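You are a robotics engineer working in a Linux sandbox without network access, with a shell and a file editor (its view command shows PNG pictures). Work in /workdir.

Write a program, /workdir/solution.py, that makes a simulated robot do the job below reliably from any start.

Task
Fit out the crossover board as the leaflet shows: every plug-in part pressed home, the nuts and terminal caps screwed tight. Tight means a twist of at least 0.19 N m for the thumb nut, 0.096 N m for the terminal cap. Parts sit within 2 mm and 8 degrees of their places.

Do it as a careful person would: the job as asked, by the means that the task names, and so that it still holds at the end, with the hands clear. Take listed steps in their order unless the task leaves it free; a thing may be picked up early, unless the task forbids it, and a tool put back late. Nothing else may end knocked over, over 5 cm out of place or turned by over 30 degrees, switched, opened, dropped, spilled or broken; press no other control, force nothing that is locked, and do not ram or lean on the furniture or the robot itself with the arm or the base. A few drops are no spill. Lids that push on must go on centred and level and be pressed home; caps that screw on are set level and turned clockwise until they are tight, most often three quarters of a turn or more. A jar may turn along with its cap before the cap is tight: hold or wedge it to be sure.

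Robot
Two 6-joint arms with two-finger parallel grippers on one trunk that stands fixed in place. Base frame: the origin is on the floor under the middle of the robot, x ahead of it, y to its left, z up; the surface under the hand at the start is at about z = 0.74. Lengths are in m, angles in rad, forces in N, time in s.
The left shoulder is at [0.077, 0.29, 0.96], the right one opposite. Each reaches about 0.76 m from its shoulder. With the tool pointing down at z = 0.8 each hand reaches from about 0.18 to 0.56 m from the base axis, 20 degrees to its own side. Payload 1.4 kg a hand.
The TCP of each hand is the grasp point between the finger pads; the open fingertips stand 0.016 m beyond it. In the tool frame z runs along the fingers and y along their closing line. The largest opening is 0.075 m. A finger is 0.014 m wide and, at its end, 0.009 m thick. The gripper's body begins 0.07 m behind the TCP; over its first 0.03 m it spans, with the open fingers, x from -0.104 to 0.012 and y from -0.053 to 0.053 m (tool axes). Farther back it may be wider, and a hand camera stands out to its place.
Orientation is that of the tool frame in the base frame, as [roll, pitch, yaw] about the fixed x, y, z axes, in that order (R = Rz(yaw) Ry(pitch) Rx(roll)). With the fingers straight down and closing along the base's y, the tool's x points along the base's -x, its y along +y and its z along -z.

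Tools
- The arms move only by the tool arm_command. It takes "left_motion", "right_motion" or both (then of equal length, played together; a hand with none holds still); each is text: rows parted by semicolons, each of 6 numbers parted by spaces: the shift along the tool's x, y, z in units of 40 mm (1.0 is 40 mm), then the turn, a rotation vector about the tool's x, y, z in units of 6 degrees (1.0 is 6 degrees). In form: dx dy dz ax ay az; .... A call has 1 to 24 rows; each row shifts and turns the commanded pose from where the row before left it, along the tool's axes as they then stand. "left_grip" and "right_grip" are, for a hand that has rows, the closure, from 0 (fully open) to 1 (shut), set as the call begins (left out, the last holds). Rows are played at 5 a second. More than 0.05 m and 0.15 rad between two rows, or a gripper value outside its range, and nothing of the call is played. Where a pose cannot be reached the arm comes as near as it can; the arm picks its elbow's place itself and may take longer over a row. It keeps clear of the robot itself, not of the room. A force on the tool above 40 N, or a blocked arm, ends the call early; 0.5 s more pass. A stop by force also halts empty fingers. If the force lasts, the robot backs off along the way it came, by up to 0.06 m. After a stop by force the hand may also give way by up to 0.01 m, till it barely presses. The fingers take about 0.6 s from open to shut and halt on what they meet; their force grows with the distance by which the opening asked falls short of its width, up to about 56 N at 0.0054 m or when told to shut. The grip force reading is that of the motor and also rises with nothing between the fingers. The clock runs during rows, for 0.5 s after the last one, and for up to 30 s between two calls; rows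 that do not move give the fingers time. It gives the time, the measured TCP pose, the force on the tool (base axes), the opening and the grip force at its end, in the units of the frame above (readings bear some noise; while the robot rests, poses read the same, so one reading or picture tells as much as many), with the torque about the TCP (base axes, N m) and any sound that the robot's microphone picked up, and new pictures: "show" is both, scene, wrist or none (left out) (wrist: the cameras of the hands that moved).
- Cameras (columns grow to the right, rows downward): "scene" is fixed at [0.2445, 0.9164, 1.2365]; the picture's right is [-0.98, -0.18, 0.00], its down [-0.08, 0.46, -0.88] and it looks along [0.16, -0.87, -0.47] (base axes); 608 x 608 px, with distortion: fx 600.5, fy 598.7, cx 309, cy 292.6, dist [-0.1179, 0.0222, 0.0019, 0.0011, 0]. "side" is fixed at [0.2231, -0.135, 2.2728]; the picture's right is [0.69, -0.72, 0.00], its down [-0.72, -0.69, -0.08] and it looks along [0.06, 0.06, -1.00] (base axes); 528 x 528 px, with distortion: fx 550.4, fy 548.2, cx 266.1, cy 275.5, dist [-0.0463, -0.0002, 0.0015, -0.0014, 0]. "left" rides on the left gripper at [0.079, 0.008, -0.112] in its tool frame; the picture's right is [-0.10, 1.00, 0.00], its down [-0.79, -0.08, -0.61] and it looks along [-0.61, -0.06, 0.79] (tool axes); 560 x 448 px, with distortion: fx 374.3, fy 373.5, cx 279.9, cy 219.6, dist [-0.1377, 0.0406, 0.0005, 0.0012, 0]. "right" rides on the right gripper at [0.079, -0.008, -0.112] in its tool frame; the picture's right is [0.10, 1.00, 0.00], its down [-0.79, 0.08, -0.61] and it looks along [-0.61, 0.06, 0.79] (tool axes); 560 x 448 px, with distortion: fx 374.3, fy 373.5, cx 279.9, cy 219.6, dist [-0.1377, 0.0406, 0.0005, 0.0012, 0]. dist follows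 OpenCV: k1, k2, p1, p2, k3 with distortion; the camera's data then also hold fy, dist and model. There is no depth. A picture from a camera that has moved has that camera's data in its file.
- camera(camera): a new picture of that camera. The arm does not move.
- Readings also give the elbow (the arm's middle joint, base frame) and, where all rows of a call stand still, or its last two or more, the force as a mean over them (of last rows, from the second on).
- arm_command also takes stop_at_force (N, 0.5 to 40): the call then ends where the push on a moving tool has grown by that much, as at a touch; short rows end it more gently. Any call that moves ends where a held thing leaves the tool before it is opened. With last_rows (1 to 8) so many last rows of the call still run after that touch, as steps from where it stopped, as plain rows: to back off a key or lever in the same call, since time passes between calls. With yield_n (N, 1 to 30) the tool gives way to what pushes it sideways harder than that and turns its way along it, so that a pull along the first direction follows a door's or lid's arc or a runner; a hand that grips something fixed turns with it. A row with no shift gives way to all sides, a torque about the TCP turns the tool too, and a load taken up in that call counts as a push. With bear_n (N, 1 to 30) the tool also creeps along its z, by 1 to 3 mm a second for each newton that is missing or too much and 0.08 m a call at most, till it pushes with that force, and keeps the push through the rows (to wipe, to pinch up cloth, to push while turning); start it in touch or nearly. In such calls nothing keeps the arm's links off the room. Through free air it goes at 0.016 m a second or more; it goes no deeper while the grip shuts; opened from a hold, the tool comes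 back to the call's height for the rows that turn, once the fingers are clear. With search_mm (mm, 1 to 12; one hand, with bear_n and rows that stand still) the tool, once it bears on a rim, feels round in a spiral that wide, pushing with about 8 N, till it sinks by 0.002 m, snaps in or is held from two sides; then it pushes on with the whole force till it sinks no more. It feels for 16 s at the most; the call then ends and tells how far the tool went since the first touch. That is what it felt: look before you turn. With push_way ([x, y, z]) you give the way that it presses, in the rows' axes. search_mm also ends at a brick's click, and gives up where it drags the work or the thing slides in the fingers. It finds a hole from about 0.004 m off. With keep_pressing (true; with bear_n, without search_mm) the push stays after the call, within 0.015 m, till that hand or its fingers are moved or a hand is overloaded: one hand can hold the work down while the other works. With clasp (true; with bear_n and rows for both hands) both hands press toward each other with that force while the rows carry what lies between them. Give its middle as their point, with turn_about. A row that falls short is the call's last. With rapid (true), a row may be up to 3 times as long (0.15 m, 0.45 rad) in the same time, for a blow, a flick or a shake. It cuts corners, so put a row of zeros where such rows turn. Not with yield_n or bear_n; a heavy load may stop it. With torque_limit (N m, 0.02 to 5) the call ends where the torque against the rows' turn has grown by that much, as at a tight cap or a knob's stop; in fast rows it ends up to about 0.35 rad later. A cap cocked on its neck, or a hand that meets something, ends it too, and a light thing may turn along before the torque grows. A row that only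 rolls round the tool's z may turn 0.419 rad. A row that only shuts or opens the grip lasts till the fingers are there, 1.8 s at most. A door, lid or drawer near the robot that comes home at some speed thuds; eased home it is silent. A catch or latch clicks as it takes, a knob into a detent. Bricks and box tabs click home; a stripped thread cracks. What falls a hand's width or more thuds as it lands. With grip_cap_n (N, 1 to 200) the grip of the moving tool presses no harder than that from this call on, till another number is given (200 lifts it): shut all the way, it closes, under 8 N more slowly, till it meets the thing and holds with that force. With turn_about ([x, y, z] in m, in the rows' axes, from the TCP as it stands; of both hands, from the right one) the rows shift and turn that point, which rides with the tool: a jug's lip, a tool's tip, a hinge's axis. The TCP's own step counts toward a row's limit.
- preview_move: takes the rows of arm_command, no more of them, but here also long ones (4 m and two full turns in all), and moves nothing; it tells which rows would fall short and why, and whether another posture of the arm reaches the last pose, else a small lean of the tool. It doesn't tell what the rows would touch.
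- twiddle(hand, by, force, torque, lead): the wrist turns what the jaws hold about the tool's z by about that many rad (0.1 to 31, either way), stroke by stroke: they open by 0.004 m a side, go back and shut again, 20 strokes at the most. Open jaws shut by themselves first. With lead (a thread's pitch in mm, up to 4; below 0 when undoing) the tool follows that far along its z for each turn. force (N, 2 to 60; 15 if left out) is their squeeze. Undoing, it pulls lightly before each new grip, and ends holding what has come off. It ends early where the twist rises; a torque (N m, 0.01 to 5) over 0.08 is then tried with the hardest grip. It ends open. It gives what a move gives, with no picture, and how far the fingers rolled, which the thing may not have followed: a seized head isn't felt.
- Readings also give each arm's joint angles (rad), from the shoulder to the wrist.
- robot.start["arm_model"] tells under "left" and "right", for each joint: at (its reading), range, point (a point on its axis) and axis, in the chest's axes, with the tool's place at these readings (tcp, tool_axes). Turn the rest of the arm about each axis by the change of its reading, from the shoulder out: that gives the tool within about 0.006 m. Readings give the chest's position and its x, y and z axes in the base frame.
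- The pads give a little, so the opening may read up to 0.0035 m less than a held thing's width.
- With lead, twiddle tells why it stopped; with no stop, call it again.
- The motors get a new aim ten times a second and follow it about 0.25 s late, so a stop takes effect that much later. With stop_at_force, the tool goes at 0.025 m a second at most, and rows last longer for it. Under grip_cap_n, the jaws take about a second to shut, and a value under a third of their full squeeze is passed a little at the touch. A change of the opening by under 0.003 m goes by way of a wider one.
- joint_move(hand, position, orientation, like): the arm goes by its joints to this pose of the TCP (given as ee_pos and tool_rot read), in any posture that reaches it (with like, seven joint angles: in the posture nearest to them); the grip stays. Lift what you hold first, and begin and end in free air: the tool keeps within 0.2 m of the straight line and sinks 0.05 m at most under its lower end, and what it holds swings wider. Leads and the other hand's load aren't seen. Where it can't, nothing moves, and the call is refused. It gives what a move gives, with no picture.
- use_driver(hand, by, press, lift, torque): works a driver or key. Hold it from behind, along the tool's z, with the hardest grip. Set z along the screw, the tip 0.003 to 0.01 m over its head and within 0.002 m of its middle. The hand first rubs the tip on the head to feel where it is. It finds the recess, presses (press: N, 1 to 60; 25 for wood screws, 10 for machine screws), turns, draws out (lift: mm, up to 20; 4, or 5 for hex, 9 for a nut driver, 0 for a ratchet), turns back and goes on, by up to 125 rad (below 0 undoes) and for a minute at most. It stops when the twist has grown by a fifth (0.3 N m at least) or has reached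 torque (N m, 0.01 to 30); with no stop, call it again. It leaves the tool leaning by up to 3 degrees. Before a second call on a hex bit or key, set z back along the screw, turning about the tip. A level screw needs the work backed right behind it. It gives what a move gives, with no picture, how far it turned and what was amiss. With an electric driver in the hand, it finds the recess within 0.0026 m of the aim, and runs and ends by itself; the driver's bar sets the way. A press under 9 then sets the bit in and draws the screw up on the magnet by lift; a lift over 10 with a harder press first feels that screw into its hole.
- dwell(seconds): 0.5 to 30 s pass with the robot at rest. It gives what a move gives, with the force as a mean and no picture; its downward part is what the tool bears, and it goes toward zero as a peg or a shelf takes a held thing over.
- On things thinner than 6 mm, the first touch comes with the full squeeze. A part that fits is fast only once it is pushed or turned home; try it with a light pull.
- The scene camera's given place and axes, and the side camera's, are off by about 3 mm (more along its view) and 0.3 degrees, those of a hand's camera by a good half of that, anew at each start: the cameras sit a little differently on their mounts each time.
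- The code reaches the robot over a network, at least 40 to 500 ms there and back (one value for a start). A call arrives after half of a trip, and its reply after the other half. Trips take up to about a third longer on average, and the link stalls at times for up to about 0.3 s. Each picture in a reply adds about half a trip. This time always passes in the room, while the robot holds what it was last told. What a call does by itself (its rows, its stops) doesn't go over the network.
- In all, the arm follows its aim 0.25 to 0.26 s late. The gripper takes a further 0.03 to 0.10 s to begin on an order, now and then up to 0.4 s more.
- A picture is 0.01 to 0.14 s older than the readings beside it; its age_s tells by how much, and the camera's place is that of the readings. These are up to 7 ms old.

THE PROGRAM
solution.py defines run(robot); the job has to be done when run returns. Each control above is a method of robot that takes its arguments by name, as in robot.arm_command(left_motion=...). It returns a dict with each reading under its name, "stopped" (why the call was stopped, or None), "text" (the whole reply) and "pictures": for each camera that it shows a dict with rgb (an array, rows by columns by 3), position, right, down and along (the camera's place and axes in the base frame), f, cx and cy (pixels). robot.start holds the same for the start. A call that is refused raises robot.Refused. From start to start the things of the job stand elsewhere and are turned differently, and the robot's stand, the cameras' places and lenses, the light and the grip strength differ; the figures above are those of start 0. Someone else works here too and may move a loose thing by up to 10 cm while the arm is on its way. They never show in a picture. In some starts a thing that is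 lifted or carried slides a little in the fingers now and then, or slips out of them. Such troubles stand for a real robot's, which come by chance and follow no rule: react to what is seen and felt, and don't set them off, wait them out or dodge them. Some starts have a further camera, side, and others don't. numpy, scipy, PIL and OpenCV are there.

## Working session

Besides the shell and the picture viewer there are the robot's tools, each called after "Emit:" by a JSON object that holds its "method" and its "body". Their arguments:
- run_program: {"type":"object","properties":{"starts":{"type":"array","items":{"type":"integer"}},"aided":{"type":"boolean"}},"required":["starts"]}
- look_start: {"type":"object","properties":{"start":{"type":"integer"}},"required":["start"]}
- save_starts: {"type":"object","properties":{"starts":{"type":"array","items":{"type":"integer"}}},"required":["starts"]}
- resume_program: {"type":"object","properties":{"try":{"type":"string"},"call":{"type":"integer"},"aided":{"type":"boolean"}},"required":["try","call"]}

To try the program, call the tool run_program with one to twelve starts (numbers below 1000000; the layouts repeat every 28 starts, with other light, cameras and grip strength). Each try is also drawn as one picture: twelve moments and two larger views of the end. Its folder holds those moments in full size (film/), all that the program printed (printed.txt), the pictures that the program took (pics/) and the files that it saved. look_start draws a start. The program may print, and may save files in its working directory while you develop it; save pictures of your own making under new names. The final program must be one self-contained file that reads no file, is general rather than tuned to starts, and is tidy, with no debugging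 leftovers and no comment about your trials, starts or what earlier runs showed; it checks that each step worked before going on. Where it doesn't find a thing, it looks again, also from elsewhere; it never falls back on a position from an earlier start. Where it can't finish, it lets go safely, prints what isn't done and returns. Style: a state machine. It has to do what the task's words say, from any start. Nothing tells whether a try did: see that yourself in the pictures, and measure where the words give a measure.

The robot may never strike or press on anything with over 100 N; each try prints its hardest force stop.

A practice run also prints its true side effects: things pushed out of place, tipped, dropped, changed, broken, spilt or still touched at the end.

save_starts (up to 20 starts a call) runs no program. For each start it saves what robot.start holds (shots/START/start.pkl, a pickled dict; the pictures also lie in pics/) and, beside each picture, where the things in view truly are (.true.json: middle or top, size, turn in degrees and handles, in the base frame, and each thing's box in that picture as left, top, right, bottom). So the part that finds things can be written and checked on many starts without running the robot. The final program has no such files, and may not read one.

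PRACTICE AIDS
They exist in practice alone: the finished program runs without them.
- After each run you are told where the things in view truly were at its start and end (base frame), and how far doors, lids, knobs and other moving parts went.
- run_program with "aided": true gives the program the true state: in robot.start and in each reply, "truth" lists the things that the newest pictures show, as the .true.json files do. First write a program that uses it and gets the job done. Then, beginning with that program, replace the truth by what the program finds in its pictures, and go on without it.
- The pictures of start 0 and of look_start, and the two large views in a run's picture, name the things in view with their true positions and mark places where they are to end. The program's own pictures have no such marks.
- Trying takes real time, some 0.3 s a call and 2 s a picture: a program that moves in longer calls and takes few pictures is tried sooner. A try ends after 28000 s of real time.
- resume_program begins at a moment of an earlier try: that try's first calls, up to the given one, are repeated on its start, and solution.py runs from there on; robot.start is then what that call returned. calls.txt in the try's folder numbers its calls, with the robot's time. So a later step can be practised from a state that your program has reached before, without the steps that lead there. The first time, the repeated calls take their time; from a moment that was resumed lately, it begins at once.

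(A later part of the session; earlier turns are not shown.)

```bash
cd /workdir; cat src/c_view.py src/d_calib.py src/e_hand.py
```

```text
from b_model import *
from functools import cached_property


# ----------------------------------------------------------------- pictures

class View:
    """A picture, with its camera's pose in the board frame, a mask of what the gripper leaves free,
    and the things that may stand in the way."""

    def __init__(self, picture, pose):
        self.rgb = np.ascontiguousarray(picture['rgb'])
        self.pose = pose
        self.focal = np.array([picture['f'], picture.get('fy', picture['f'])])
        self.centre = np.array([picture['cx'], picture['cy']])
        self.dist = np.array(picture.get('dist', np.zeros(5)), float)
        self.free = np.ones(self.rgb.shape[:2], np.uint8)
        self.hands = []

    @cached_property
    def light(self):
        return np.log(self.rgb.astype(np.float32) + 25)

    @property
    def eye(self):
        return self.pose[:3, 3]

    def pixels(self, local):
        """Pixels of points in the camera's frame; points behind or far beside it land outside the picture."""
        depth = np.maximum(local[..., 2], 1e-3)
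        x, y = local[..., 0] / depth, local[..., 1] / depth
        r2 = x * x + y * y
        k1, k2, p1, p2 = self.dist[:4]
        gain = 1 + np.minimum(r2, 1.5) * (k1 + k2 * np.minimum(r2, 1.5))
        uv = np.stack([x * gain + 2 * p1 * x * y + p2 * (r2 + 2 * x * x),
                       y * gain + 2 * p2 * x * y + p1 * (r2 + 2 * y * y)], -1)
        return np.where(r2[..., None] < 4, uv * self.focal + self.centre, -999.0)

    def project(self, points):
        return self.pixels((points - self.eye) @ self.pose[:3, :3])

    def rays(self, uv):
        uv = np.asarray(uv, float)
        K = np.array([[self.focal[0], 0, self.centre[0]], [0, self.focal[1], self.centre[1]], [0, 0, 1]])
        flat = cv2.undistortPoints(uv.reshape(-1, 1, 2), K, self.dist).reshape(uv.shape)
        return unit(np.concatenate([flat, np.ones(uv.shape[:-1] + (1,))], -1)) @ self.pose[:3, :3].T

    def on_level(self, uv, z):
        rays = self.rays(uv)
        return self.eye + rays * ((z - self.eye[2]) / np.minimum(rays[..., 2:], -1e-3))

    def sees(self, uv):
        return sample(self.free, uv, cv2.INTER_NEAREST) > 0

    def in_sight(self, points, solids=()):
        """Whether the points lie in the picture, hidden neither by a hand nor by one of the solids."""
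        uv = self.project(points)
        seen = np.all((uv > 4) & (uv < np.array(self.rgb.shape[1::-1]) - 5), -1)
        for thing in self.hands + list(solids):
            seen[seen] = ~thing.hides(self.eye, points[seen], 0.3)
        return seen

    def scale(self, point):
        """Pixels per mm at a point."""
        return self.focal[0] / norm(point - self.eye)


def sample(image, uv, how=cv2.INTER_LINEAR):
    flat = uv.reshape(-1, 2).astype(np.float32)
    rows = np.zeros((len(flat) // 512 + 1) * 512 * 2, np.float32).reshape(-1, 2)
    rows[:len(flat)] = flat
    out = cv2.remap(image, rows.reshape(-1, 512, 2), None, how)
    return out.reshape((-1,) + image.shape[2:])[:len(flat)].reshape(uv.shape[:-1] + image.shape[2:])


def camera_pose(picture):
    return frame(picture['right'], picture['along'], 1000 * np.asarray(picture['position']))


def stroke(a, b, count=6):
    return np.linspace(a, b, count)


def arcs(centre, radius, pieces, count=6):
    angles = 2 * np.pi * (np.arange(pieces)[:, None] + np.linspace(0.08, 0.92, count)) / pieces
    return list(np.asarray(centre) + radius * np.stack([np.cos(angles), np.sin(angles), 0 * angles], -1))


def normals(uv):
    """Unit normals to strokes of pixels."""
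    along = unit(np.gradient(uv, axis=-2))
    return np.stack([along[..., 1], -along[..., 0]], -1)


def profiles(image, uv, across, weights, offsets):
    """The picture across each stroke, averaged along the stroke."""
    values = sample(image, uv[:, :, None] + across[:, :, None] * offsets[:, None])
    weights = (weights / (weights.sum(1, keepdims=True) + 1e-9)).astype(np.float32)
    return np.einsum('nk,nk...->n...', weights, values)


def peaks(response, offsets, preference):
    """Offset and height of the best peak of each row."""
    inner = response[:, 1:-1]
    is_peak = (inner >= response[:, :-2]) & (inner > response[:, 2:])
    best = np.argmax(np.where(is_peak, inner * preference[1:-1], -1), 1)
    rows = np.arange(len(response))
    left, top, right = (response[rows, best + k] for k in range(3))
    fraction = np.clip(0.5 * (left - right) / np.minimum(left - 2 * top + right, -1e-9), -0.5, 0.5)
    return offsets[best + 1] + fraction * (offsets[1] - offsets[0]), top * is_peak[rows, best]


# --------------------------------------------------------- finding the board

def board_marks():
    """Strokes along the board's white print, and along the brass rings of its sockets."""
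    lines, rings = [], []
    for place in PLACES:
        x, y, (half_x, half_y, _) = place.x, place.y, place.kind.half + 1.8
        if place.kind.pitch:
            for side in (-1, 1):
                lines.append(stroke([x - half_x + 1.5, y + side * half_y, 0], [x + half_x - 1.5, y + side * half_y, 0]))
                for end in (-1, 1):
                    lines.append(stroke([x + side * half_x, y + end, 0], [x + side * half_x, y + end * (half_y - 1.5), 0]))
                rings += arcs([x, y + side * place.kind.pitch / 2, SOCKET_TOP], 2.6, 4)
        elif place.z == 0:
            lines += arcs([x, y, 0], half_x - 0.6, 12)
    return np.array(lines), np.array(rings)


PRINT_LINES, BRASS_RINGS = board_marks()


def match_marks(view, solids, radius):
    """Offsets of the board's marks from where the view's pose puts them."""
    offsets = np.arange(-radius - 2.5, radius + 2.6, 0.5)
    found = []
    for marks, channel, least in ((PRINT_LINES, 2, 0.07), (BRASS_RINGS, 0, 0.1)):
        uv = view.project(marks)
        across = normals(uv)
        seen = view.sees(uv + radius * across) & view.sees(uv - radius * across)
        if marks is BRASS_RINGS:
            seen &= (radius < 3) & (norm(uv[:, 0] - uv[:, -1]) > 5)[:, None]
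        keep = seen.sum(1) >= 4
        marks, uv, across, seen = marks[keep], uv[keep], across[keep], seen[keep]
        for solid in solids:
            seen &= ~solid.hides(view.eye, marks + [0, 0, 0.6], 0.5)
        keep = seen.sum(1) >= 4
        marks, uv, across, seen = marks[keep], uv[keep], across[keep], seen[keep]
        if not len(marks):
            continue
        p = profiles(view.light[..., channel], uv, across, seen, offsets)
        ridge = p[:, 4:-4] - 0.5 * (p[:, :-8] + p[:, 8:])
        ridge *= (p[:, 4:-4] > p[:, :-8]) & (p[:, 4:-4] > p[:, 8:])
        offset, height = peaks(ridge, offsets[4:-4], 1 / (1 + (offsets[4:-4] / radius) ** 2))
        middle = np.round((seen * np.arange(6)).sum(1) / seen.sum(1)).astype(int)
        rows = np.arange(len(marks))
        target = (uv[rows, middle] * across[rows, middle]).sum(-1) + offset
        found.append((marks[rows, middle], across[rows, middle], target, height > least))
    if not found:
        return None
    return [np.concatenate(column) for column in zip(*found)]


def track_board(view, solids, spread):
    """Refine the view's pose on the board's marks, from within spread mm.

    Returns the pose and its information matrix (for a twist in the camera's frame), or None."""
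    first = view.pose
    pivot = shift([0, 0, 150])
    prior = np.diag(1 / np.array([spread] * 3 + [spread / 200] * 3) ** 2)
    steps = np.vstack([np.zeros(6), np.diag([0.1] * 3 + [0.001] * 3)])
    state, result = np.zeros(6), None
    radii = [r for r in (12, 8, 5) if r <= 2.5 * spread + 2] + [3, 2]
    for radius in radii:
        matches = match_marks(view, solids, radius)
        if matches is None or matches[3].sum() < 10:
            result = None
            break
        points, across, target = (column[matches[3]] for column in matches[:3])
        for width in np.geomspace(radius / 2, max(radius / 8, 0.4), 4):
            poses = first @ pivot @ twist(state + steps) @ inv(pivot)
            error = (view.pixels(apply(inv(poses), points)) * across).sum(-1) - target
            J = (error[1:] - error[0]).T / steps[1:].diagonal()
            weight = 1 / (1 + (error[0] / width) ** 2) ** 2 / 0.4 ** 2
            information = J.T @ (J * weight[:, None])
            state = state - np.linalg.solve(information + prior, J.T @ (weight * error[0]) + prior @ state)
        view.pose = first @ pivot @ twist(state) @ inv(pivot)
        good = np.sum(np.abs(error[0]) < 0.7)
        result = (view.pose, information, good, len(matches[3])) if good >= max(10, 0.45 * len(matches[3])) else None
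    view.pose = first
    return result


def board_sketch(step):
    """A top view of the board and its rails: how brown they are, and their dark and white details."""
    x, y = np.meshgrid(np.arange(-125, 125, step), np.arange(-180, 280, step), indexing='ij')
    grid = np.stack([x, y, np.full(x.shape, -5.0)], -1)
    brown = np.any([solid.distance(grid) < 0 for solid in BOARD + RAILS], 0).astype(np.float32)
    detail = -np.any([solid.distance(grid + [0, 0, 9]) < 0.5 for solid in FITTINGS], 0).astype(np.float32)
    cells = np.round((PRINT_LINES.reshape(-1, 3)[:, :2] - grid[0, 0, :2]) / step).astype(int)
    detail[cells[:, 0], cells[:, 1]] += 0.4
    return np.dstack([brown, detail]), grid[0, 0, :2]


def search_board(view, area, tilts=(0.0,), yaws=np.arange(-12, 13, 3) * DEG):
    """Guesses, best first, at the camera's true pose, with the board's middle within area of where it is expected."""
    step = 3.0
    sketch, corner = board_sketch(step)
    x, y = np.meshgrid(np.arange(corner[0] - area, 125 + area, step), np.arange(corner[1] - area, 280 + area, step),
                       indexing='ij')
    grid = np.stack([x, y, 0 * x], -1)
    sketch = cv2.GaussianBlur(sketch, (0, 0), 1.0)
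    light = np.log(view.rgb.astype(np.float32) + 15)
    pivot = tuple(-corner[::-1] / step)
    guesses = []
    for tilt in tilts:
        pose = view.pose @ turn(0, tilt)
        uv = view.pixels(apply(inv(pose), grid))
        seen = view.sees(uv).astype(np.float32)
        top = sample(light, uv)
        brown = np.clip(top[..., 0] - top[..., 2] - 0.1, 0, 0.4) / 0.4
        brown = cv2.GaussianBlur((brown - 0.4) * seen, (0, 0), 1.0)
        grey = top.mean(-1)
        surround = cv2.GaussianBlur(grey * seen, (0, 0), 4) / (cv2.GaussianBlur(seen, (0, 0), 4) + 1e-3)
        detail = cv2.GaussianBlur(np.clip(grey - surround, -0.5, 0.5) * seen, (0, 0), 0.7)
        for yaw in yaws:
            turned = cv2.warpAffine(sketch, cv2.getRotationMatrix2D(pivot, yaw / DEG, 1), sketch.shape[1::-1])
            score = cv2.matchTemplate(np.dstack([brown, detail]), (turned - np.float32([0.5, 0])) * np.float32([1, 25]),
                                      cv2.TM_CCORR)
            i, j = np.unravel_index(np.argmax(score), score.shape)
            board = shift([i * step - area, j * step - area, 0]) @ turn(2, yaw)
            guesses.append((score[i, j], inv(board) @ pose))
    return [pose for _, pose in sorted(guesses, key=lambda guess: -guess[0])]


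# ------------------------------------------------------- finding the leaflet
# Leaflet frame: origin in the middle of its lower edge, y along that edge, z up the sheet, x into it.

LEAFLET_SLANT = 29.5 * DEG
LEAFLET_PANELS = [(140, 225, 55, 30, 2), (3, 212, 43, 23, 1), (-135, 212, 43, 23, 1),
                  (139, 127, 46, 25, 1), (0, 127, 46, 25, 1), (-160, 128, 45, 26, 1),
                  (153, 42, 52, 28, 1), (-2, 45, 56, 31, 2), (-142, 43, 54, 34, 2)]


def leaflet_probes():
    """Pairs of points on a picture of the leaflet and on the white paper beside it, with their weights."""
    pairs, weights = [], []
    for y, z, half_y, half_z, weight in LEAFLET_PANELS:
        for a, b in ((1, 0), (-1, 0), (0.5, 1), (-0.5, -1), (0.5, -1)):
            edge, out = np.array([0, y + a * half_y, z + b * half_z]), np.array([0, int(a), b])
            if abs(edge[1]) < 195:
                pairs.append([edge - 14 * out, edge + 9 * out])
                weights.append(weight)
    return np.array(pairs), np.array(weights)


def search_leaflet(views, low, high):
    """The pose of the leaflet, which stands on the table between the corners low and high."""
    pairs, weights = leaflet_probes()
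    blurred = [cv2.GaussianBlur(view.light[..., 2], (0, 0), 4 * view.scale(np.array([250, 0, 100]))) for view in views]
    low, high = np.array([*low, -28 * DEG]), np.array([*high, 28 * DEG])
    for step in np.outer([12, 4], [1, 1, 0.33 * DEG]):
        places = np.stack(np.meshgrid(*map(np.arange, low, high, step)), -1).reshape(-1, 3)
        poses = shift(places * [1, 1, 0] + TABLE * EZ) @ turn(2, places[:, 2]) @ turn(1, LEAFLET_SLANT)
        points, scores = apply(poses, pairs.reshape(-1, 3)).astype(np.float32), 0
        for view, image in zip(views, blurred):
            uv = view.project(points).reshape(len(poses), -1, 2, 2)
            values = sample(image, uv)
            scores += (np.clip(values[..., 1] - values[..., 0], -0.3, 0.25) - 0.04) * view.sees(uv).all(-1) @ weights
        low, high = (places[np.argmax(scores)] + sign * 1.4 * step for sign in (-1, 1))
    return poses[np.argmax(scores)]
from c_view import *


# -------------------------------------------------------------- calibration

SIDES = ('left', 'right')
ARM_BASE = {'left': shift([60, 300, 960]), 'right': shift([60, -300, 960])}
MOUNT = {side: frame([-0.0975 * sign, 0.9952, 0], [-0.6094, -0.0597 * sign, 0.7906], [79, 8 * sign, -112])
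         for side, sign in zip(SIDES, (1, -1))}
PIVOT = shift([0, 0, 150])
SEAT_SPREAD = np.array([1.2, 1.2, 2.0, 0.2 * DEG, 0.2 * DEG, 0.2 * DEG])


def read_pose(reply, side):
    pose = shift(1000 * np.asarray(reply[side + '_ee_pos'], float))
    pose[:3, :3] = Rotation.from_euler('xyz', reply[side + '_tool_rot']).as_matrix()
    return pose


class Calibration:
    """What the joints' readings mean in the board frame, fitted to the hand cameras' views of the board.

    The unknowns are the board's place and turn, and for each arm the error of its base, the joints' zeros,
    their sag under the arm's weight, their backlash, and the seat of its camera."""

    ARM_USUAL = DEG * np.concatenate([np.zeros(12), [0, 0.1, 0.2, 0.7, 0.5, 0], [-0.1] + [-0.04] * 5, np.zeros(6)])
    ARM_SPREAD = np.concatenate([[2.0] * 3, [0.3 * DEG] * 3, DEG * np.array([1.2, 1.2, 1.2, 3, 3, 3]),
                                 DEG * np.array([0.01, 0.1, 0.1, 0.3, 0.3, 0.01]), [0.04 * DEG] * 6, SEAT_SPREAD])
    USUAL = np.concatenate([[425, 20, 756, 0], ARM_USUAL, ARM_USUAL])
    SPREAD = np.concatenate([[70, 70, 4, 4 * DEG], ARM_SPREAD, ARM_SPREAD])
    MISFIT = np.diag(np.array([0.3] * 3 + [0.08 * DEG] * 3) ** 2)

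    def __init__(self):
        self.sightings = {side: [] for side in SIDES}
        self.seats = {}
        self.state = np.zeros(len(self.USUAL))
        self.covariance = np.eye(len(self.USUAL))
        self.arms = self.unpack(self.state)

    def unpack(self, state):
        values = self.USUAL + state * self.SPREAD
        to_board = inv(shift(values[..., :3]) @ turn(2, values[..., 3]))
        arms = {'base': to_board}
        for side, v in zip(SIDES, (values[..., 4:34], values[..., 34:])):
            arms[side] = dict(origin=to_board @ ARM_BASE[side] @ twist(v[..., :6]), zero=v[..., 6:12], sag=v[..., 12:18],
                              lash=v[..., 18:24], mount=MOUNT[side] @ twist(v[..., 24:]))
        return arms

    def true_joints(self, side, joints, sense=0.0, arms=None):
        arm = (arms or self.arms)[side]
        return joints + arm['zero'] + arm['sag'] * weight_torques(joints) + arm['lash'] * sense

    def tool(self, side, joints, sense=0.0, arms=None):
        return (arms or self.arms)[side]['origin'] @ forward(self.true_joints(side, joints, sense, arms))

    def camera(self, side, joints, sense=0.0, arms=None):
        return self.tool(side, joints, sense, arms) @ (arms or self.arms)[side]['mount']

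    def joints(self, side, pose):
        """Readings at which the tool truly has this pose."""
        arm = self.arms[side]
        true = inverse(inv(arm['origin']) @ pose) - arm['zero']
        return true - arm['sag'] * weight_torques(true - arm['sag'] * weight_torques(true))

    def variants(self):
        """The present fit, and one copy of it for a small step in each unknown."""
        steps = np.vstack([np.zeros(len(self.state)), 1e-3 * np.eye(len(self.state))])
        return self.unpack((self.state + steps)[:, None])

    def doubt(self, side, joints):
        """How far (mm) a point ahead of the camera may lie from where it is expected."""
        poses = self.camera(side, joints, 0.0, self.variants())[:, 0] @ shift([0, 0, 220])
        J = (poses[1:, :3, 3] - poses[0, :3, 3]).T / 1e-3
        return np.sqrt(np.linalg.eigvalsh(J @ self.covariance @ J.T)[-1] + 0.25)

    def add(self, side, joints, sense, pose, information):
        covariance = np.linalg.inv(information + 1e-3 * np.eye(6)) + self.MISFIT
        self.sightings[side].append((joints, sense, inv(pose @ PIVOT), np.linalg.cholesky(np.linalg.inv(covariance)).T))

    def misfits(self, side, arms):
        joints, sense, seen, whiten = (np.array(column) for column in zip(*self.sightings[side]))
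        return np.einsum('nij,...nj->...ni', whiten, untwist(seen @ self.camera(side, joints, sense, arms) @ PIVOT))

    def fit(self, rounds=2):
        for _ in range(rounds):
            arms = self.variants()
            matrix, vector = np.eye(len(self.state)), self.state.copy()
            errors = [self.misfits(side, arms) for side in SIDES if self.sightings[side]]
            errors += [untwist(inv(seat) @ arms[side]['mount']) @ whiten.T for side, (seat, whiten) in self.seats.items()]
            for error in errors:
                size = np.mean(error[0] ** 2, -1, keepdims=True)
                error = error / np.sqrt(1 + size / max(4, 4 * np.median(size)))
                J = (error[1:] - error[0]).reshape(len(self.state), -1) / 1e-3
                matrix += J @ J.T
                vector += J @ error[0].ravel()
            self.covariance = np.linalg.inv(matrix)
            self.state = self.state - self.covariance @ vector
        self.arms = self.unpack(self.state)
from d_calib import *


# ----------------------------------------------------------------- the hand
# Tool frame, with a finger's y counted outwards from its pad. A finger looks like a wedge whose web sweeps back,
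# and needs the room of a stack of blocks.

OPEN = 75.0
FINGER_Z = np.array([-68, -52, -40, -20, -12, 0, 8, 14, 16.0])
FINGER_BACK = np.array([-100, -90, -59, -38, -30.5, -19.5, -12, -7, -6])
FINGER_INNER = np.array([4.5, 4.5, 3.6, 1.7, 1.2, 0.45, 0.1, 0.4, 0.9])
FINGER_OUTER = np.array([25, 24.8, 19.9, 11.5, 8.2, 5.5, 4.6, 3, 1.7])
FINGER_FRONT, FINGER_TIP = 6.0, 16.0
HAND_BODY = [block((-104, 9), (-45, 45), (-98, -61)), block((-76, -12), (-32, 32), (-200, -98), True)]
HAND_CAMERA = block((0, 104), (-24, 24), (-142, -100))
FINGER_BLOCKS = [block((-7, 7), (0, 9), (-14, 16)), block((-29.5, 7), (0.3, 9), (-14, 3.5)), block((-7, 7), (0, 12), (-14, -11.3)),
                 block((-54, 7), (1.3, 18), (-34, -14)), block((-97, 7), (3, 25), (-62, -34))]
FINGER_POINTS = np.array([(x, y, z) for xs, ys, z in [
    ((-7, 0, 7), (0, 9), 16), ((-7, 7), (0, 9), 10), ((7, -14, -22, -29.5), (0.3, 9), 3.5), ((7, -29.5), (0.3, 9), -4),
    ((7, -7), (12,), -11.3), ((7, -5, -17, -29), (18,), -14), ((7,), (0,), -14), ((-41, -54), (1.3, 9.5, 18), -14),
    ((7, -54), (1.3, 18), -24), ((7, -20, -47), (25,), -34), ((-68, -82, -97), (3, 14, 25), -34), ((7, -97), (3, 25), -50)]
    for x in xs for y in ys], float)
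BODY_BALLS = np.array([(x, y, -80, 21) for x in (-88, -60, -32, -6) for y in (-32, 0, 32)]
                      + [(-44, 0, -122, 34), (25, 0, -122, 12), (52, 0, -122, 14), (85, 0, -119, 25)], float)


def hand_balls(opening):
    """The hand as balls: rows of x, y, z and radius."""
    finger = np.c_[FINGER_POINTS + [0, opening / 2, 0], np.zeros(len(FINGER_POINTS))]
    return np.vstack([finger, finger * [1, -1, 1, 1], BODY_BALLS])


def wedge_distance(points, opening):
    x, z, out = points[..., 0], points[..., 2], np.abs(points[..., 1]) - opening / 2
    return np.max([x - FINGER_FRONT, 0.7 * (np.interp(z, FINGER_Z, FINGER_BACK) - x), z - FINGER_TIP, FINGER_Z[0] - z,
                   -out, 0.93 * (out - np.interp(z, FINGER_Z, FINGER_OUTER))], 0)


def hand_distance(points, opening):
    folded = np.stack([points[..., 0], np.abs(points[..., 1]) - opening / 2, points[..., 2]], -1)
    return np.min([solid.distance(folded) for solid in FINGER_BLOCKS]
                  + [solid.distance(points) for solid in HAND_BODY + [HAND_CAMERA]], 0)


class Hand:
    """A hand at some pose, as a thing that hides others."""

    def __init__(self, pose, opening):
        self.pose, self.opening = pose, opening

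    def hides(self, eye, points, margin=0.0):
        back = inv(self.pose)
        eye, points = apply(back, eye), apply(back, points)
        steps = np.cumsum(np.geomspace(1, 6, 45))
        along = np.minimum(steps, norm(eye - points)[..., None] - 30)
        way = points[..., None, :] + unit(eye - points)[..., None, :] * along[..., None]
        hidden = np.any(wedge_distance(way, self.opening + 2) < margin + 0.6, -1)
        return hidden | np.any([solid.hides(eye, points, margin) for solid in HAND_BODY], 0)


def hand_mask(view, mount, opening):
    """Which pixels of a hand's camera look past that hand."""
    rings = [[(x, opening / 2 + y, z) for x in (FINGER_FRONT, back) for y in (0, outer)]
             for z, back, outer in zip(FINGER_Z, FINGER_BACK, FINGER_OUTER)]
    pieces = [np.array(a + b) * [1, sign, 1] for a, b in zip(rings, rings[1:]) for sign in (1, -1)]
    pieces += [np.array([(x, y + step, z) for x in (7, -60) for step in (0, 15) for z in (-62, -95)], float)
               for y in range(-45, 45, 15)]
    covered = np.zeros(view.rgb.shape[:2], np.uint8)
    for piece in pieces:
        uv = view.pixels(apply(inv(mount), piece))
        cv2.fillConvexPoly(covered, cv2.convexHull(uv[uv[:, 0] > -900].round().astype(np.int32)), 1)
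    return 1 - cv2.dilate(covered, cv2.getStructuringElement(cv2.MORPH_ELLIPSE, (9, 9)))


def hand_outline(side, opening):
    """Strokes along the open hand's outline, as its own camera sees it."""
    strokes = []
    for sign in (1, -1):
        outer = np.c_[np.full(len(FINGER_Z), FINGER_FRONT), sign * (opening / 2 + FINGER_OUTER), FINGER_Z]
        inner = np.c_[FINGER_BACK, sign * (opening / 2 + FINGER_INNER), FINGER_Z]
        strokes += [stroke(line[k], line[k + 1], 8)[1:-1] for line, first in ((outer, 1), (inner, 3))
                    for k in range(first, 7)]
        strokes.append(stroke(*[[FINGER_FRONT, sign * (opening / 2 + y), 15.9] for y in (0.9, 1.7)]))
    mirror = [1, 1 if side == 'left' else -1, 1]
    ledges = [((6, 8, -63.05), (6, 14, -63.05)), ((6, 15, -63.05), (6, 21, -63.05)), ((3, -4, -72.1), (3, -16, -72.1))]
    return np.array(strokes + [stroke(a, b) * mirror for a, b in ledges])
```

```bash
cd /workdir; cat src/f_fit.py src/g_space.py
```

```text
from e_hand import *
from functools import lru_cache


# ------------------------------------------------- fitting things to pictures

def match_edges(view, strokes, seen, radius):
    """For each stroke in sight: its index, a point on it, its normal, and the place and strength of the nearest edge."""
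    index = np.flatnonzero(seen.sum(1) >= 3)
    uv = view.project(strokes[index])
    across = normals(uv)
    offsets = np.arange(-radius - 1.5, radius + 1.6, 0.5)
    p = profiles(view.light, uv, across, seen[index], offsets)
    offset, height = peaks(np.sqrt(norm(p[:, 4:] - p[:, :-4])), offsets[2:-2], 1 / (1 + 0.6 * (offsets[2:-2] / radius) ** 2))
    rows = np.arange(len(index))
    middle = np.round((seen[index] * np.arange(seen.shape[1])).sum(1) / seen[index].sum(1)).astype(int)
    return index, middle, across[rows, middle], (uv[rows, middle] * across[rows, middle]).sum(-1) + offset, height ** 2


def fit_edges(views, outline, first, spread, radii, growth=0.0):
    """Move a thing from the pose first until its outline lies on the views' edges.

    outline(view, pose) gives strokes in the thing's frame and which of their points are in sight; the rows of
    spread are the twists by which first may be off, and growth is the share by which its size may be off.
    Returns the pose, the share of the outline that found an edge, and the information matrix."""
    def placed(states):
        poses = first @ twist(states[..., :6] @ spread)
        poses[..., :3, :3] *= 1 + growth * states[..., 6:, None]
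        return poses

    steps = np.vstack([np.zeros(7), 1e-3 * np.eye(7)])
    state, support, matrix = np.zeros(7), 0.0, np.eye(7)
    for radius in radii:
        matches = []
        for view in views:
            strokes, seen = outline(view, first @ twist(state[:6] @ spread))
            if np.any(seen.sum(1) >= 3):
                index, middle, across, target, strength = match_edges(view, apply(placed(state), strokes), seen, radius)
                matches.append((view, strokes[index, middle], across, target, np.clip(strength / 0.05 - 0.3, 0, 1)))
        if not matches:
            return first, 0.0, np.linalg.inv(spread.T @ spread)
        trust = np.concatenate([match[-1] for match in matches])
        for width in np.geomspace(radius / 1.5, max(radius / 5, 0.6), 3):
            poses = placed(state + steps)
            error = np.hstack([(view.project(apply(poses, points)) * across).sum(-1) - target
                               for view, points, across, target, _ in matches])
            J = (error[1:] - error[0]).T / 1e-3
            weight = trust / (1 + (error[0] / width) ** 2) ** 2 / 0.6 ** 2
            matrix = J.T @ (J * weight[:, None]) + np.eye(7)
            change = -np.linalg.solve(matrix, J.T @ (weight * error[0]) + state)
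            state = state + change
        support = np.sum(trust / (1 + ((error[0] + J @ change) / 0.9) ** 2)) / (len(trust) + 2)
    return first @ twist(state[:6] @ spread), support, np.linalg.inv(spread) @ matrix[:6, :6] @ np.linalg.inv(spread).T


def fit_seat(view, side, opening):
    """The pose of a hand's camera in the tool frame and its information, from the open fingers in its picture."""
    strokes = apply(inv(MOUNT[side]), hand_outline(side, opening))
    seen = np.ones(strokes.shape[:2], bool)
    fits = [fit_edges([view], lambda *_: (strokes, seen), view.pose @ shift([0, *step]), np.diag(SEAT_SPREAD),
                      (12, 8, 5, 3, 2)) for step in ((0, 0), (2, -2.5), (-2, 2.5))]
    pose, support, information = max(fits, key=lambda fit: fit[1])
    return MOUNT[side] @ inv(pose) @ view.pose, support, information


@lru_cache(None)
def body_edges(kind):
    """Strokes along a part's edges, with the normals of the two faces that meet there."""
    half, edges = kind.half, []
    if kind.round:
        for z in kind.flank:
            edges += [(arc, np.sign(z) * EZ + 0 * arc, unit(arc * [1, 1, 0])) for arc in arcs([0, 0, z], half[0], 12)]
    else:
        for axis, b, c in np.array([(EX, EY, EZ), (EY, EZ, EX), (EZ, EX, EY)]):
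            for m, n in ((b, c), (b, -c), (-b, c), (-b, -c)):
                for end in (-1, 1):
                    line = stroke(m + n + 0.08 * end * axis, m + n + 0.82 * end * axis) * half
                    edges.append((line, m + 0 * line, n + 0 * line))
    return [np.array(column) for column in zip(*edges)]


def part_outline(kind, eye):
    """Strokes along the edges of a part, and which of their points face the eye; eyes may be stacked."""
    strokes, m, n = body_edges(kind)
    way = unit(eye[..., None, None, :] - strokes)
    a, b = (way * m).sum(-1, keepdims=True), (way * n).sum(-1, keepdims=True)
    facing = np.maximum(a, b)[..., 0] > 0.04
    outward = unit(np.where(a * b < 0, np.abs(b) * m + np.abs(a) * n, m + n))
    strokes = strokes + kind.bevel * (outward - m - n) * ((m * n).sum(-1, keepdims=True) < 0.5)
    if kind.round and kind.half[2] > 8:
        radius, distance = kind.half[0], np.hypot(eye[..., 0], eye[..., 1])[..., None]
        angle = np.arctan2(eye[..., 1], eye[..., 0])[..., None] + np.arccos(np.minimum(radius / distance, 1)) * [1, 1, -1, -1]
        heights = np.outer([1, -1, 1, -1], np.linspace(0.08, 0.82, 6)) * kind.half[2]
        flanks = np.stack(np.broadcast_arrays(radius * np.cos(angle)[..., None], radius * np.sin(angle)[..., None], heights), -1)
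        strokes = np.concatenate([strokes, flanks], -3)
        facing = np.concatenate([facing, np.broadcast_to((distance > 2 * radius)[..., None], flanks.shape[:-1])], -2)
    return strokes, facing


def fit_part(kind, views, first, spread, solids=(), radii=(5, 3, 2)):
    def outline(view, pose):
        strokes, seen = part_outline(kind, apply(inv(pose), view.eye))
        points = apply(pose, strokes)
        uv = view.project(points)
        seen = seen & (norm(uv[:, 0] - uv[:, -1]) > 3)[:, None]
        seen[seen] = view.in_sight(points[seen], solids)
        return strokes, seen

    return fit_edges(views, outline, first, spread, radii, 0.025)


def pin_strokes(kind):
    top = -kind.half[2]
    return np.array([stroke([0, y, top - 1.5], [0, y, top - PIN_LENGTH + 1]) for y in (kind.pitch / 2, -kind.pitch / 2)])


def pin_evidence(kind, views, poses, solids=()):
    """For each pose, how well the views bear out pins where that pose puts them; below zero speaks against it."""
    offsets = np.arange(-4, 4.1, 0.5)
    total = np.zeros(len(poses))
    for view in views:
        points = apply(poses, pin_strokes(kind).reshape(-1, 3)).reshape(len(poses), 2, -1, 3)
        seen = view.in_sight(points, solids)
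        for k, pose in enumerate(poses):
            seen[k] &= ~Solid(pose, kind.half, kind.round).hides(view.eye, points[k], 0.4)
        points, seen = points.reshape(-1, 6, 3), seen.reshape(-1, 6)
        uv = view.project(points)
        across = normals(uv) * max(view.scale(points[0, 0]) / 2, 0.8)
        p = profiles(view.light.mean(-1), uv, across, seen, offsets)
        rest = np.abs(p - np.linspace(p[:, :2].mean(1), p[:, -2:].mean(1), len(offsets), axis=1))
        ridge = np.sqrt(np.mean(rest[:, 4:-4] ** 2, 1)) - 0.4 * np.abs(p[:, :2].mean(1) - p[:, -2:].mean(1))
        weight = seen.mean(1) * np.clip(norm(uv[:, 0] - uv[:, -1]) / 6, 0, 1)
        total += (weight * np.clip(ridge / 0.04 - 1, -1, 2)).reshape(-1, 2).sum(1)
    return total


def edge_maps(view, corner, size):
    """How strong an edge of each of eight directions is near each pixel of a square of the picture."""
    patch = cv2.getRectSubPix(view.rgb, (size, size), tuple(corner + (size - 1) / 2))
    light = cv2.GaussianBlur(np.log(patch.astype(np.float32) + 25), (0, 0), 0.8)
    gx, gy = (cv2.Sobel(light, cv2.CV_32F, *order, scale=0.25) for order in ((1, 0), (0, 1)))
    strength = [norm(gx * np.float32(np.cos(a)) + gy * np.float32(np.sin(a))) for a in np.arange(8) * np.pi / 8]
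    maps = [np.maximum(strength[k] - 1.5 * strength[k - 4] - 0.012, 0) for k in range(8)]
    return np.array([cv2.GaussianBlur(cv2.dilate(m / (m + 0.05), np.ones((3, 3))), (0, 0), 1.0) for m in maps])


def outline_scores(kind, views, poses, moves, solids):
    """How well the part's outline meets edges in the views, for each of the poses shifted by each of the moves."""
    centre = poses[:, :3, 3].mean(0)
    total, weights = np.zeros((len(poses), len(moves))), np.full(len(poses), 1e-6)
    for view in views:
        strokes, facing = part_outline(kind, apply(inv(poses), view.eye[None])[:, 0])
        points = apply(poses, strokes[:, :, [1, 4]].reshape(len(poses), -1, 3)).reshape(len(poses), -1, 2, 3)
        uv = view.project(points)
        along = uv[:, :, 1] - uv[:, :, 0]
        weight = (facing[:, :, [1, 4]] & view.sees(uv)) * np.minimum(norm(along) / view.scale(centre), 6)[..., None]
        for solid in solids:
            weight *= ~solid.hides(view.eye, points, -2.5)
        direction = np.round(np.arctan2(along[..., 0], -along[..., 1]) / (np.pi / 8)).astype(int) % 8
        steps = np.round(view.project(centre + moves) - view.project(centre)).astype(int)
        size = 2 * int(view.scale(centre) * (norm(kind.half) + 12) + np.abs(steps).max()) + 1
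        if size > 500 or not weight.any():
            continue
        corner = np.round(view.project(centre)) - size // 2
        cells = np.round(uv - corner).astype(int)
        index = ((direction[..., None] * size + cells[..., 1]) * size + cells[..., 0]).reshape(len(poses), -1)
        maps, weight = edge_maps(view, corner, size).ravel(), weight.reshape(len(poses), -1)
        for k in range(len(poses)):
            used = weight[k] > 0
            total[k] += maps.take(index[k, used] + (steps[:, 1] * size + steps[:, 0])[:, None], mode='clip') @ weight[k, used]
        weights += weight.sum(1)
    return total / (weights + 0.15 * np.median(weights))[:, None]


def resting_poses(kind, x, y, level):
    """The ways in which a part can rest on a level surface, as far as its body's outline tells them apart."""
    sides = [turn(1, np.pi / 2)] + [turn(0, np.pi / 2)] * (not kind.round) if kind.pitch else []
    poses = []
    for side in sides + [np.eye(4)]:
        yaws = np.zeros(1) if kind.round and side[2, 2] > 0.9 else np.arange(0, 180, 7.5) * DEG
        poses += list(shift([x, y, level + np.abs(side[2, :3]) @ kind.half]) @ turn(2, yaws) @ side)
    return np.array(poses)


def spread_along(axes, shifts, turns):
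    """A spread in mm and degrees along the columns of axes, which are given in the thing's frame."""
    return np.kron(np.eye(2), axes[:3, :3].T) * np.concatenate([shifts, np.multiply(turns, DEG)])[:, None]


def best_few(poses, moves, scores, count):
    chosen = np.argsort(-scores.max(1))[:count]
    return shift(moves[scores[chosen].argmax(1)]) @ poses[chosen]


def square_grid(reach, step, heights=(0,)):
    line = np.arange(-round(reach / step), round(reach / step) + 1) * step
    return np.stack(np.meshgrid(line, line, heights), -1).reshape(-1, 3).astype(float)


def pin_variants(kind, pose):
    """The poses that give a part's body the same outline."""
    if kind.round:
        return np.concatenate([pose @ turn(0, flip) @ turn(2, np.arange(0, 180, 4) * DEG) for flip in (0, np.pi)])
    return pose @ turn(0, np.arange(0, 360, 90 if kind.size[1] == kind.size[2] else 180) * DEG)
from f_fit import *


# --------------------------------------------------------------- free space

TABLE_TOP = block((TABLE_FRONT - 5, 900), (-1500, 1500), (TABLE - 40, TABLE))
PEDESTAL = block((-200, 182), (-465, 465), (770, 870))
BACK_OF_BENCH = block((330, 700), (-900, 900), (TABLE, 110))
LINK_BALLS = [(0, 0.5, 42), (0, 1, 48), (1, 0.25, 40), (1, 0.5, 36), (1, 0.75, 36), (1, 1, 44), (2, 1, 40)]


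def place_balls(pose, balls):
    centres = apply(pose, balls[:, :3])
    return np.concatenate([centres, np.broadcast_to(balls[:, 3:], centres.shape[:-1] + (1,))], -1)


def link_balls(joints):
    """An arm up to its wrist as balls, from the arm's base."""
    points = arm_points(joints)
    centres = [points[..., k, :] * (1 - share) + points[..., k + 1, :] * share for k, share, _ in LINK_BALLS]
    outward = -(turn(2, joints[..., 0]) @ turn(1, joints[..., 1:4].sum(-1)))[..., :3, 0]
    centres += [points[..., 3, :] + 72 * outward, 0.7 * points[..., 2, :] + 0.3 * points[..., 3, :] + 55 * outward]
    radii = np.array([ball[2] for ball in LINK_BALLS] + [44, 36])
    centres = np.stack(centres, -2)
    return np.concatenate([centres, np.broadcast_to(radii[:, None], centres.shape[:-1] + (1,))], -1)


def part_balls(kind):
    """Points on the corners, edges and pins of a part."""
    points = body_edges(kind)[0][:, -1]
    if kind.pitch:
        points = np.vstack([points, [[0, y, -kind.half[2] - PIN_LENGTH] for y in (kind.pitch / 2, -kind.pitch / 2)]])
    return np.c_[points, np.ones(len(points))]


def gaps(balls, solids, reach=30.0):
    """The smallest distance of each set of balls from the solids, as far as reach."""
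    flat = balls.reshape(-1, 4)
    best = np.full(len(flat), reach)
    low, high = (flat[:, :3] - flat[:, 3:] - reach).T.copy(), (flat[:, :3] + flat[:, 3:] + reach).T.copy()
    lowest, highest = low.min(1, initial=np.inf), high.max(1, initial=-np.inf)
    for solid in solids:
        bottom, top = solid.centre - solid.extent, solid.centre + solid.extent
        if np.all(lowest < top) and np.all(highest > bottom):
            near = np.flatnonzero((low[2] < top[2]) & (low[1] < top[1]) & (high[1] > bottom[1])
                                  & (low[0] < top[0]) & (high[0] > bottom[0]))
            best[near] = np.minimum(best[near], solid.distance(flat[near, :3]) - flat[near, 3])
    return best.reshape(balls.shape[:-1]).min(-1)


def ball_gaps(a, b):
    return (norm(a[..., :, None, :3] - b[..., None, :, :3]) - a[..., :, None, 3] - b[..., None, :, 3]).min((-1, -2))


def hand_gaps(balls, pose, opening):
    """The smallest distance of each set of balls from a hand."""
    return (hand_distance(apply(inv(pose), balls[..., :3]), opening) - balls[..., 3]).min(-1)


def interpolate(waypoints, step=0.07):
    """Joint angles in small steps along straight lines between the waypoints."""
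    path = [waypoints[0][None]]
    for a, b in zip(waypoints, waypoints[1:]):
        path.append(np.linspace(a, b, int(np.max(np.abs(b - a) * [1.5, 1.5, 1.2, 0.8, 0.6, 0.4]) / step) + 2)[1:])
    return np.vstack(path)


def between(a, b, count):
    """Poses on the straight way from a to b, without a."""
    return a @ twist(np.linspace(0, 1, count + 1)[1:, None] * untwist(inv(a) @ b))
```

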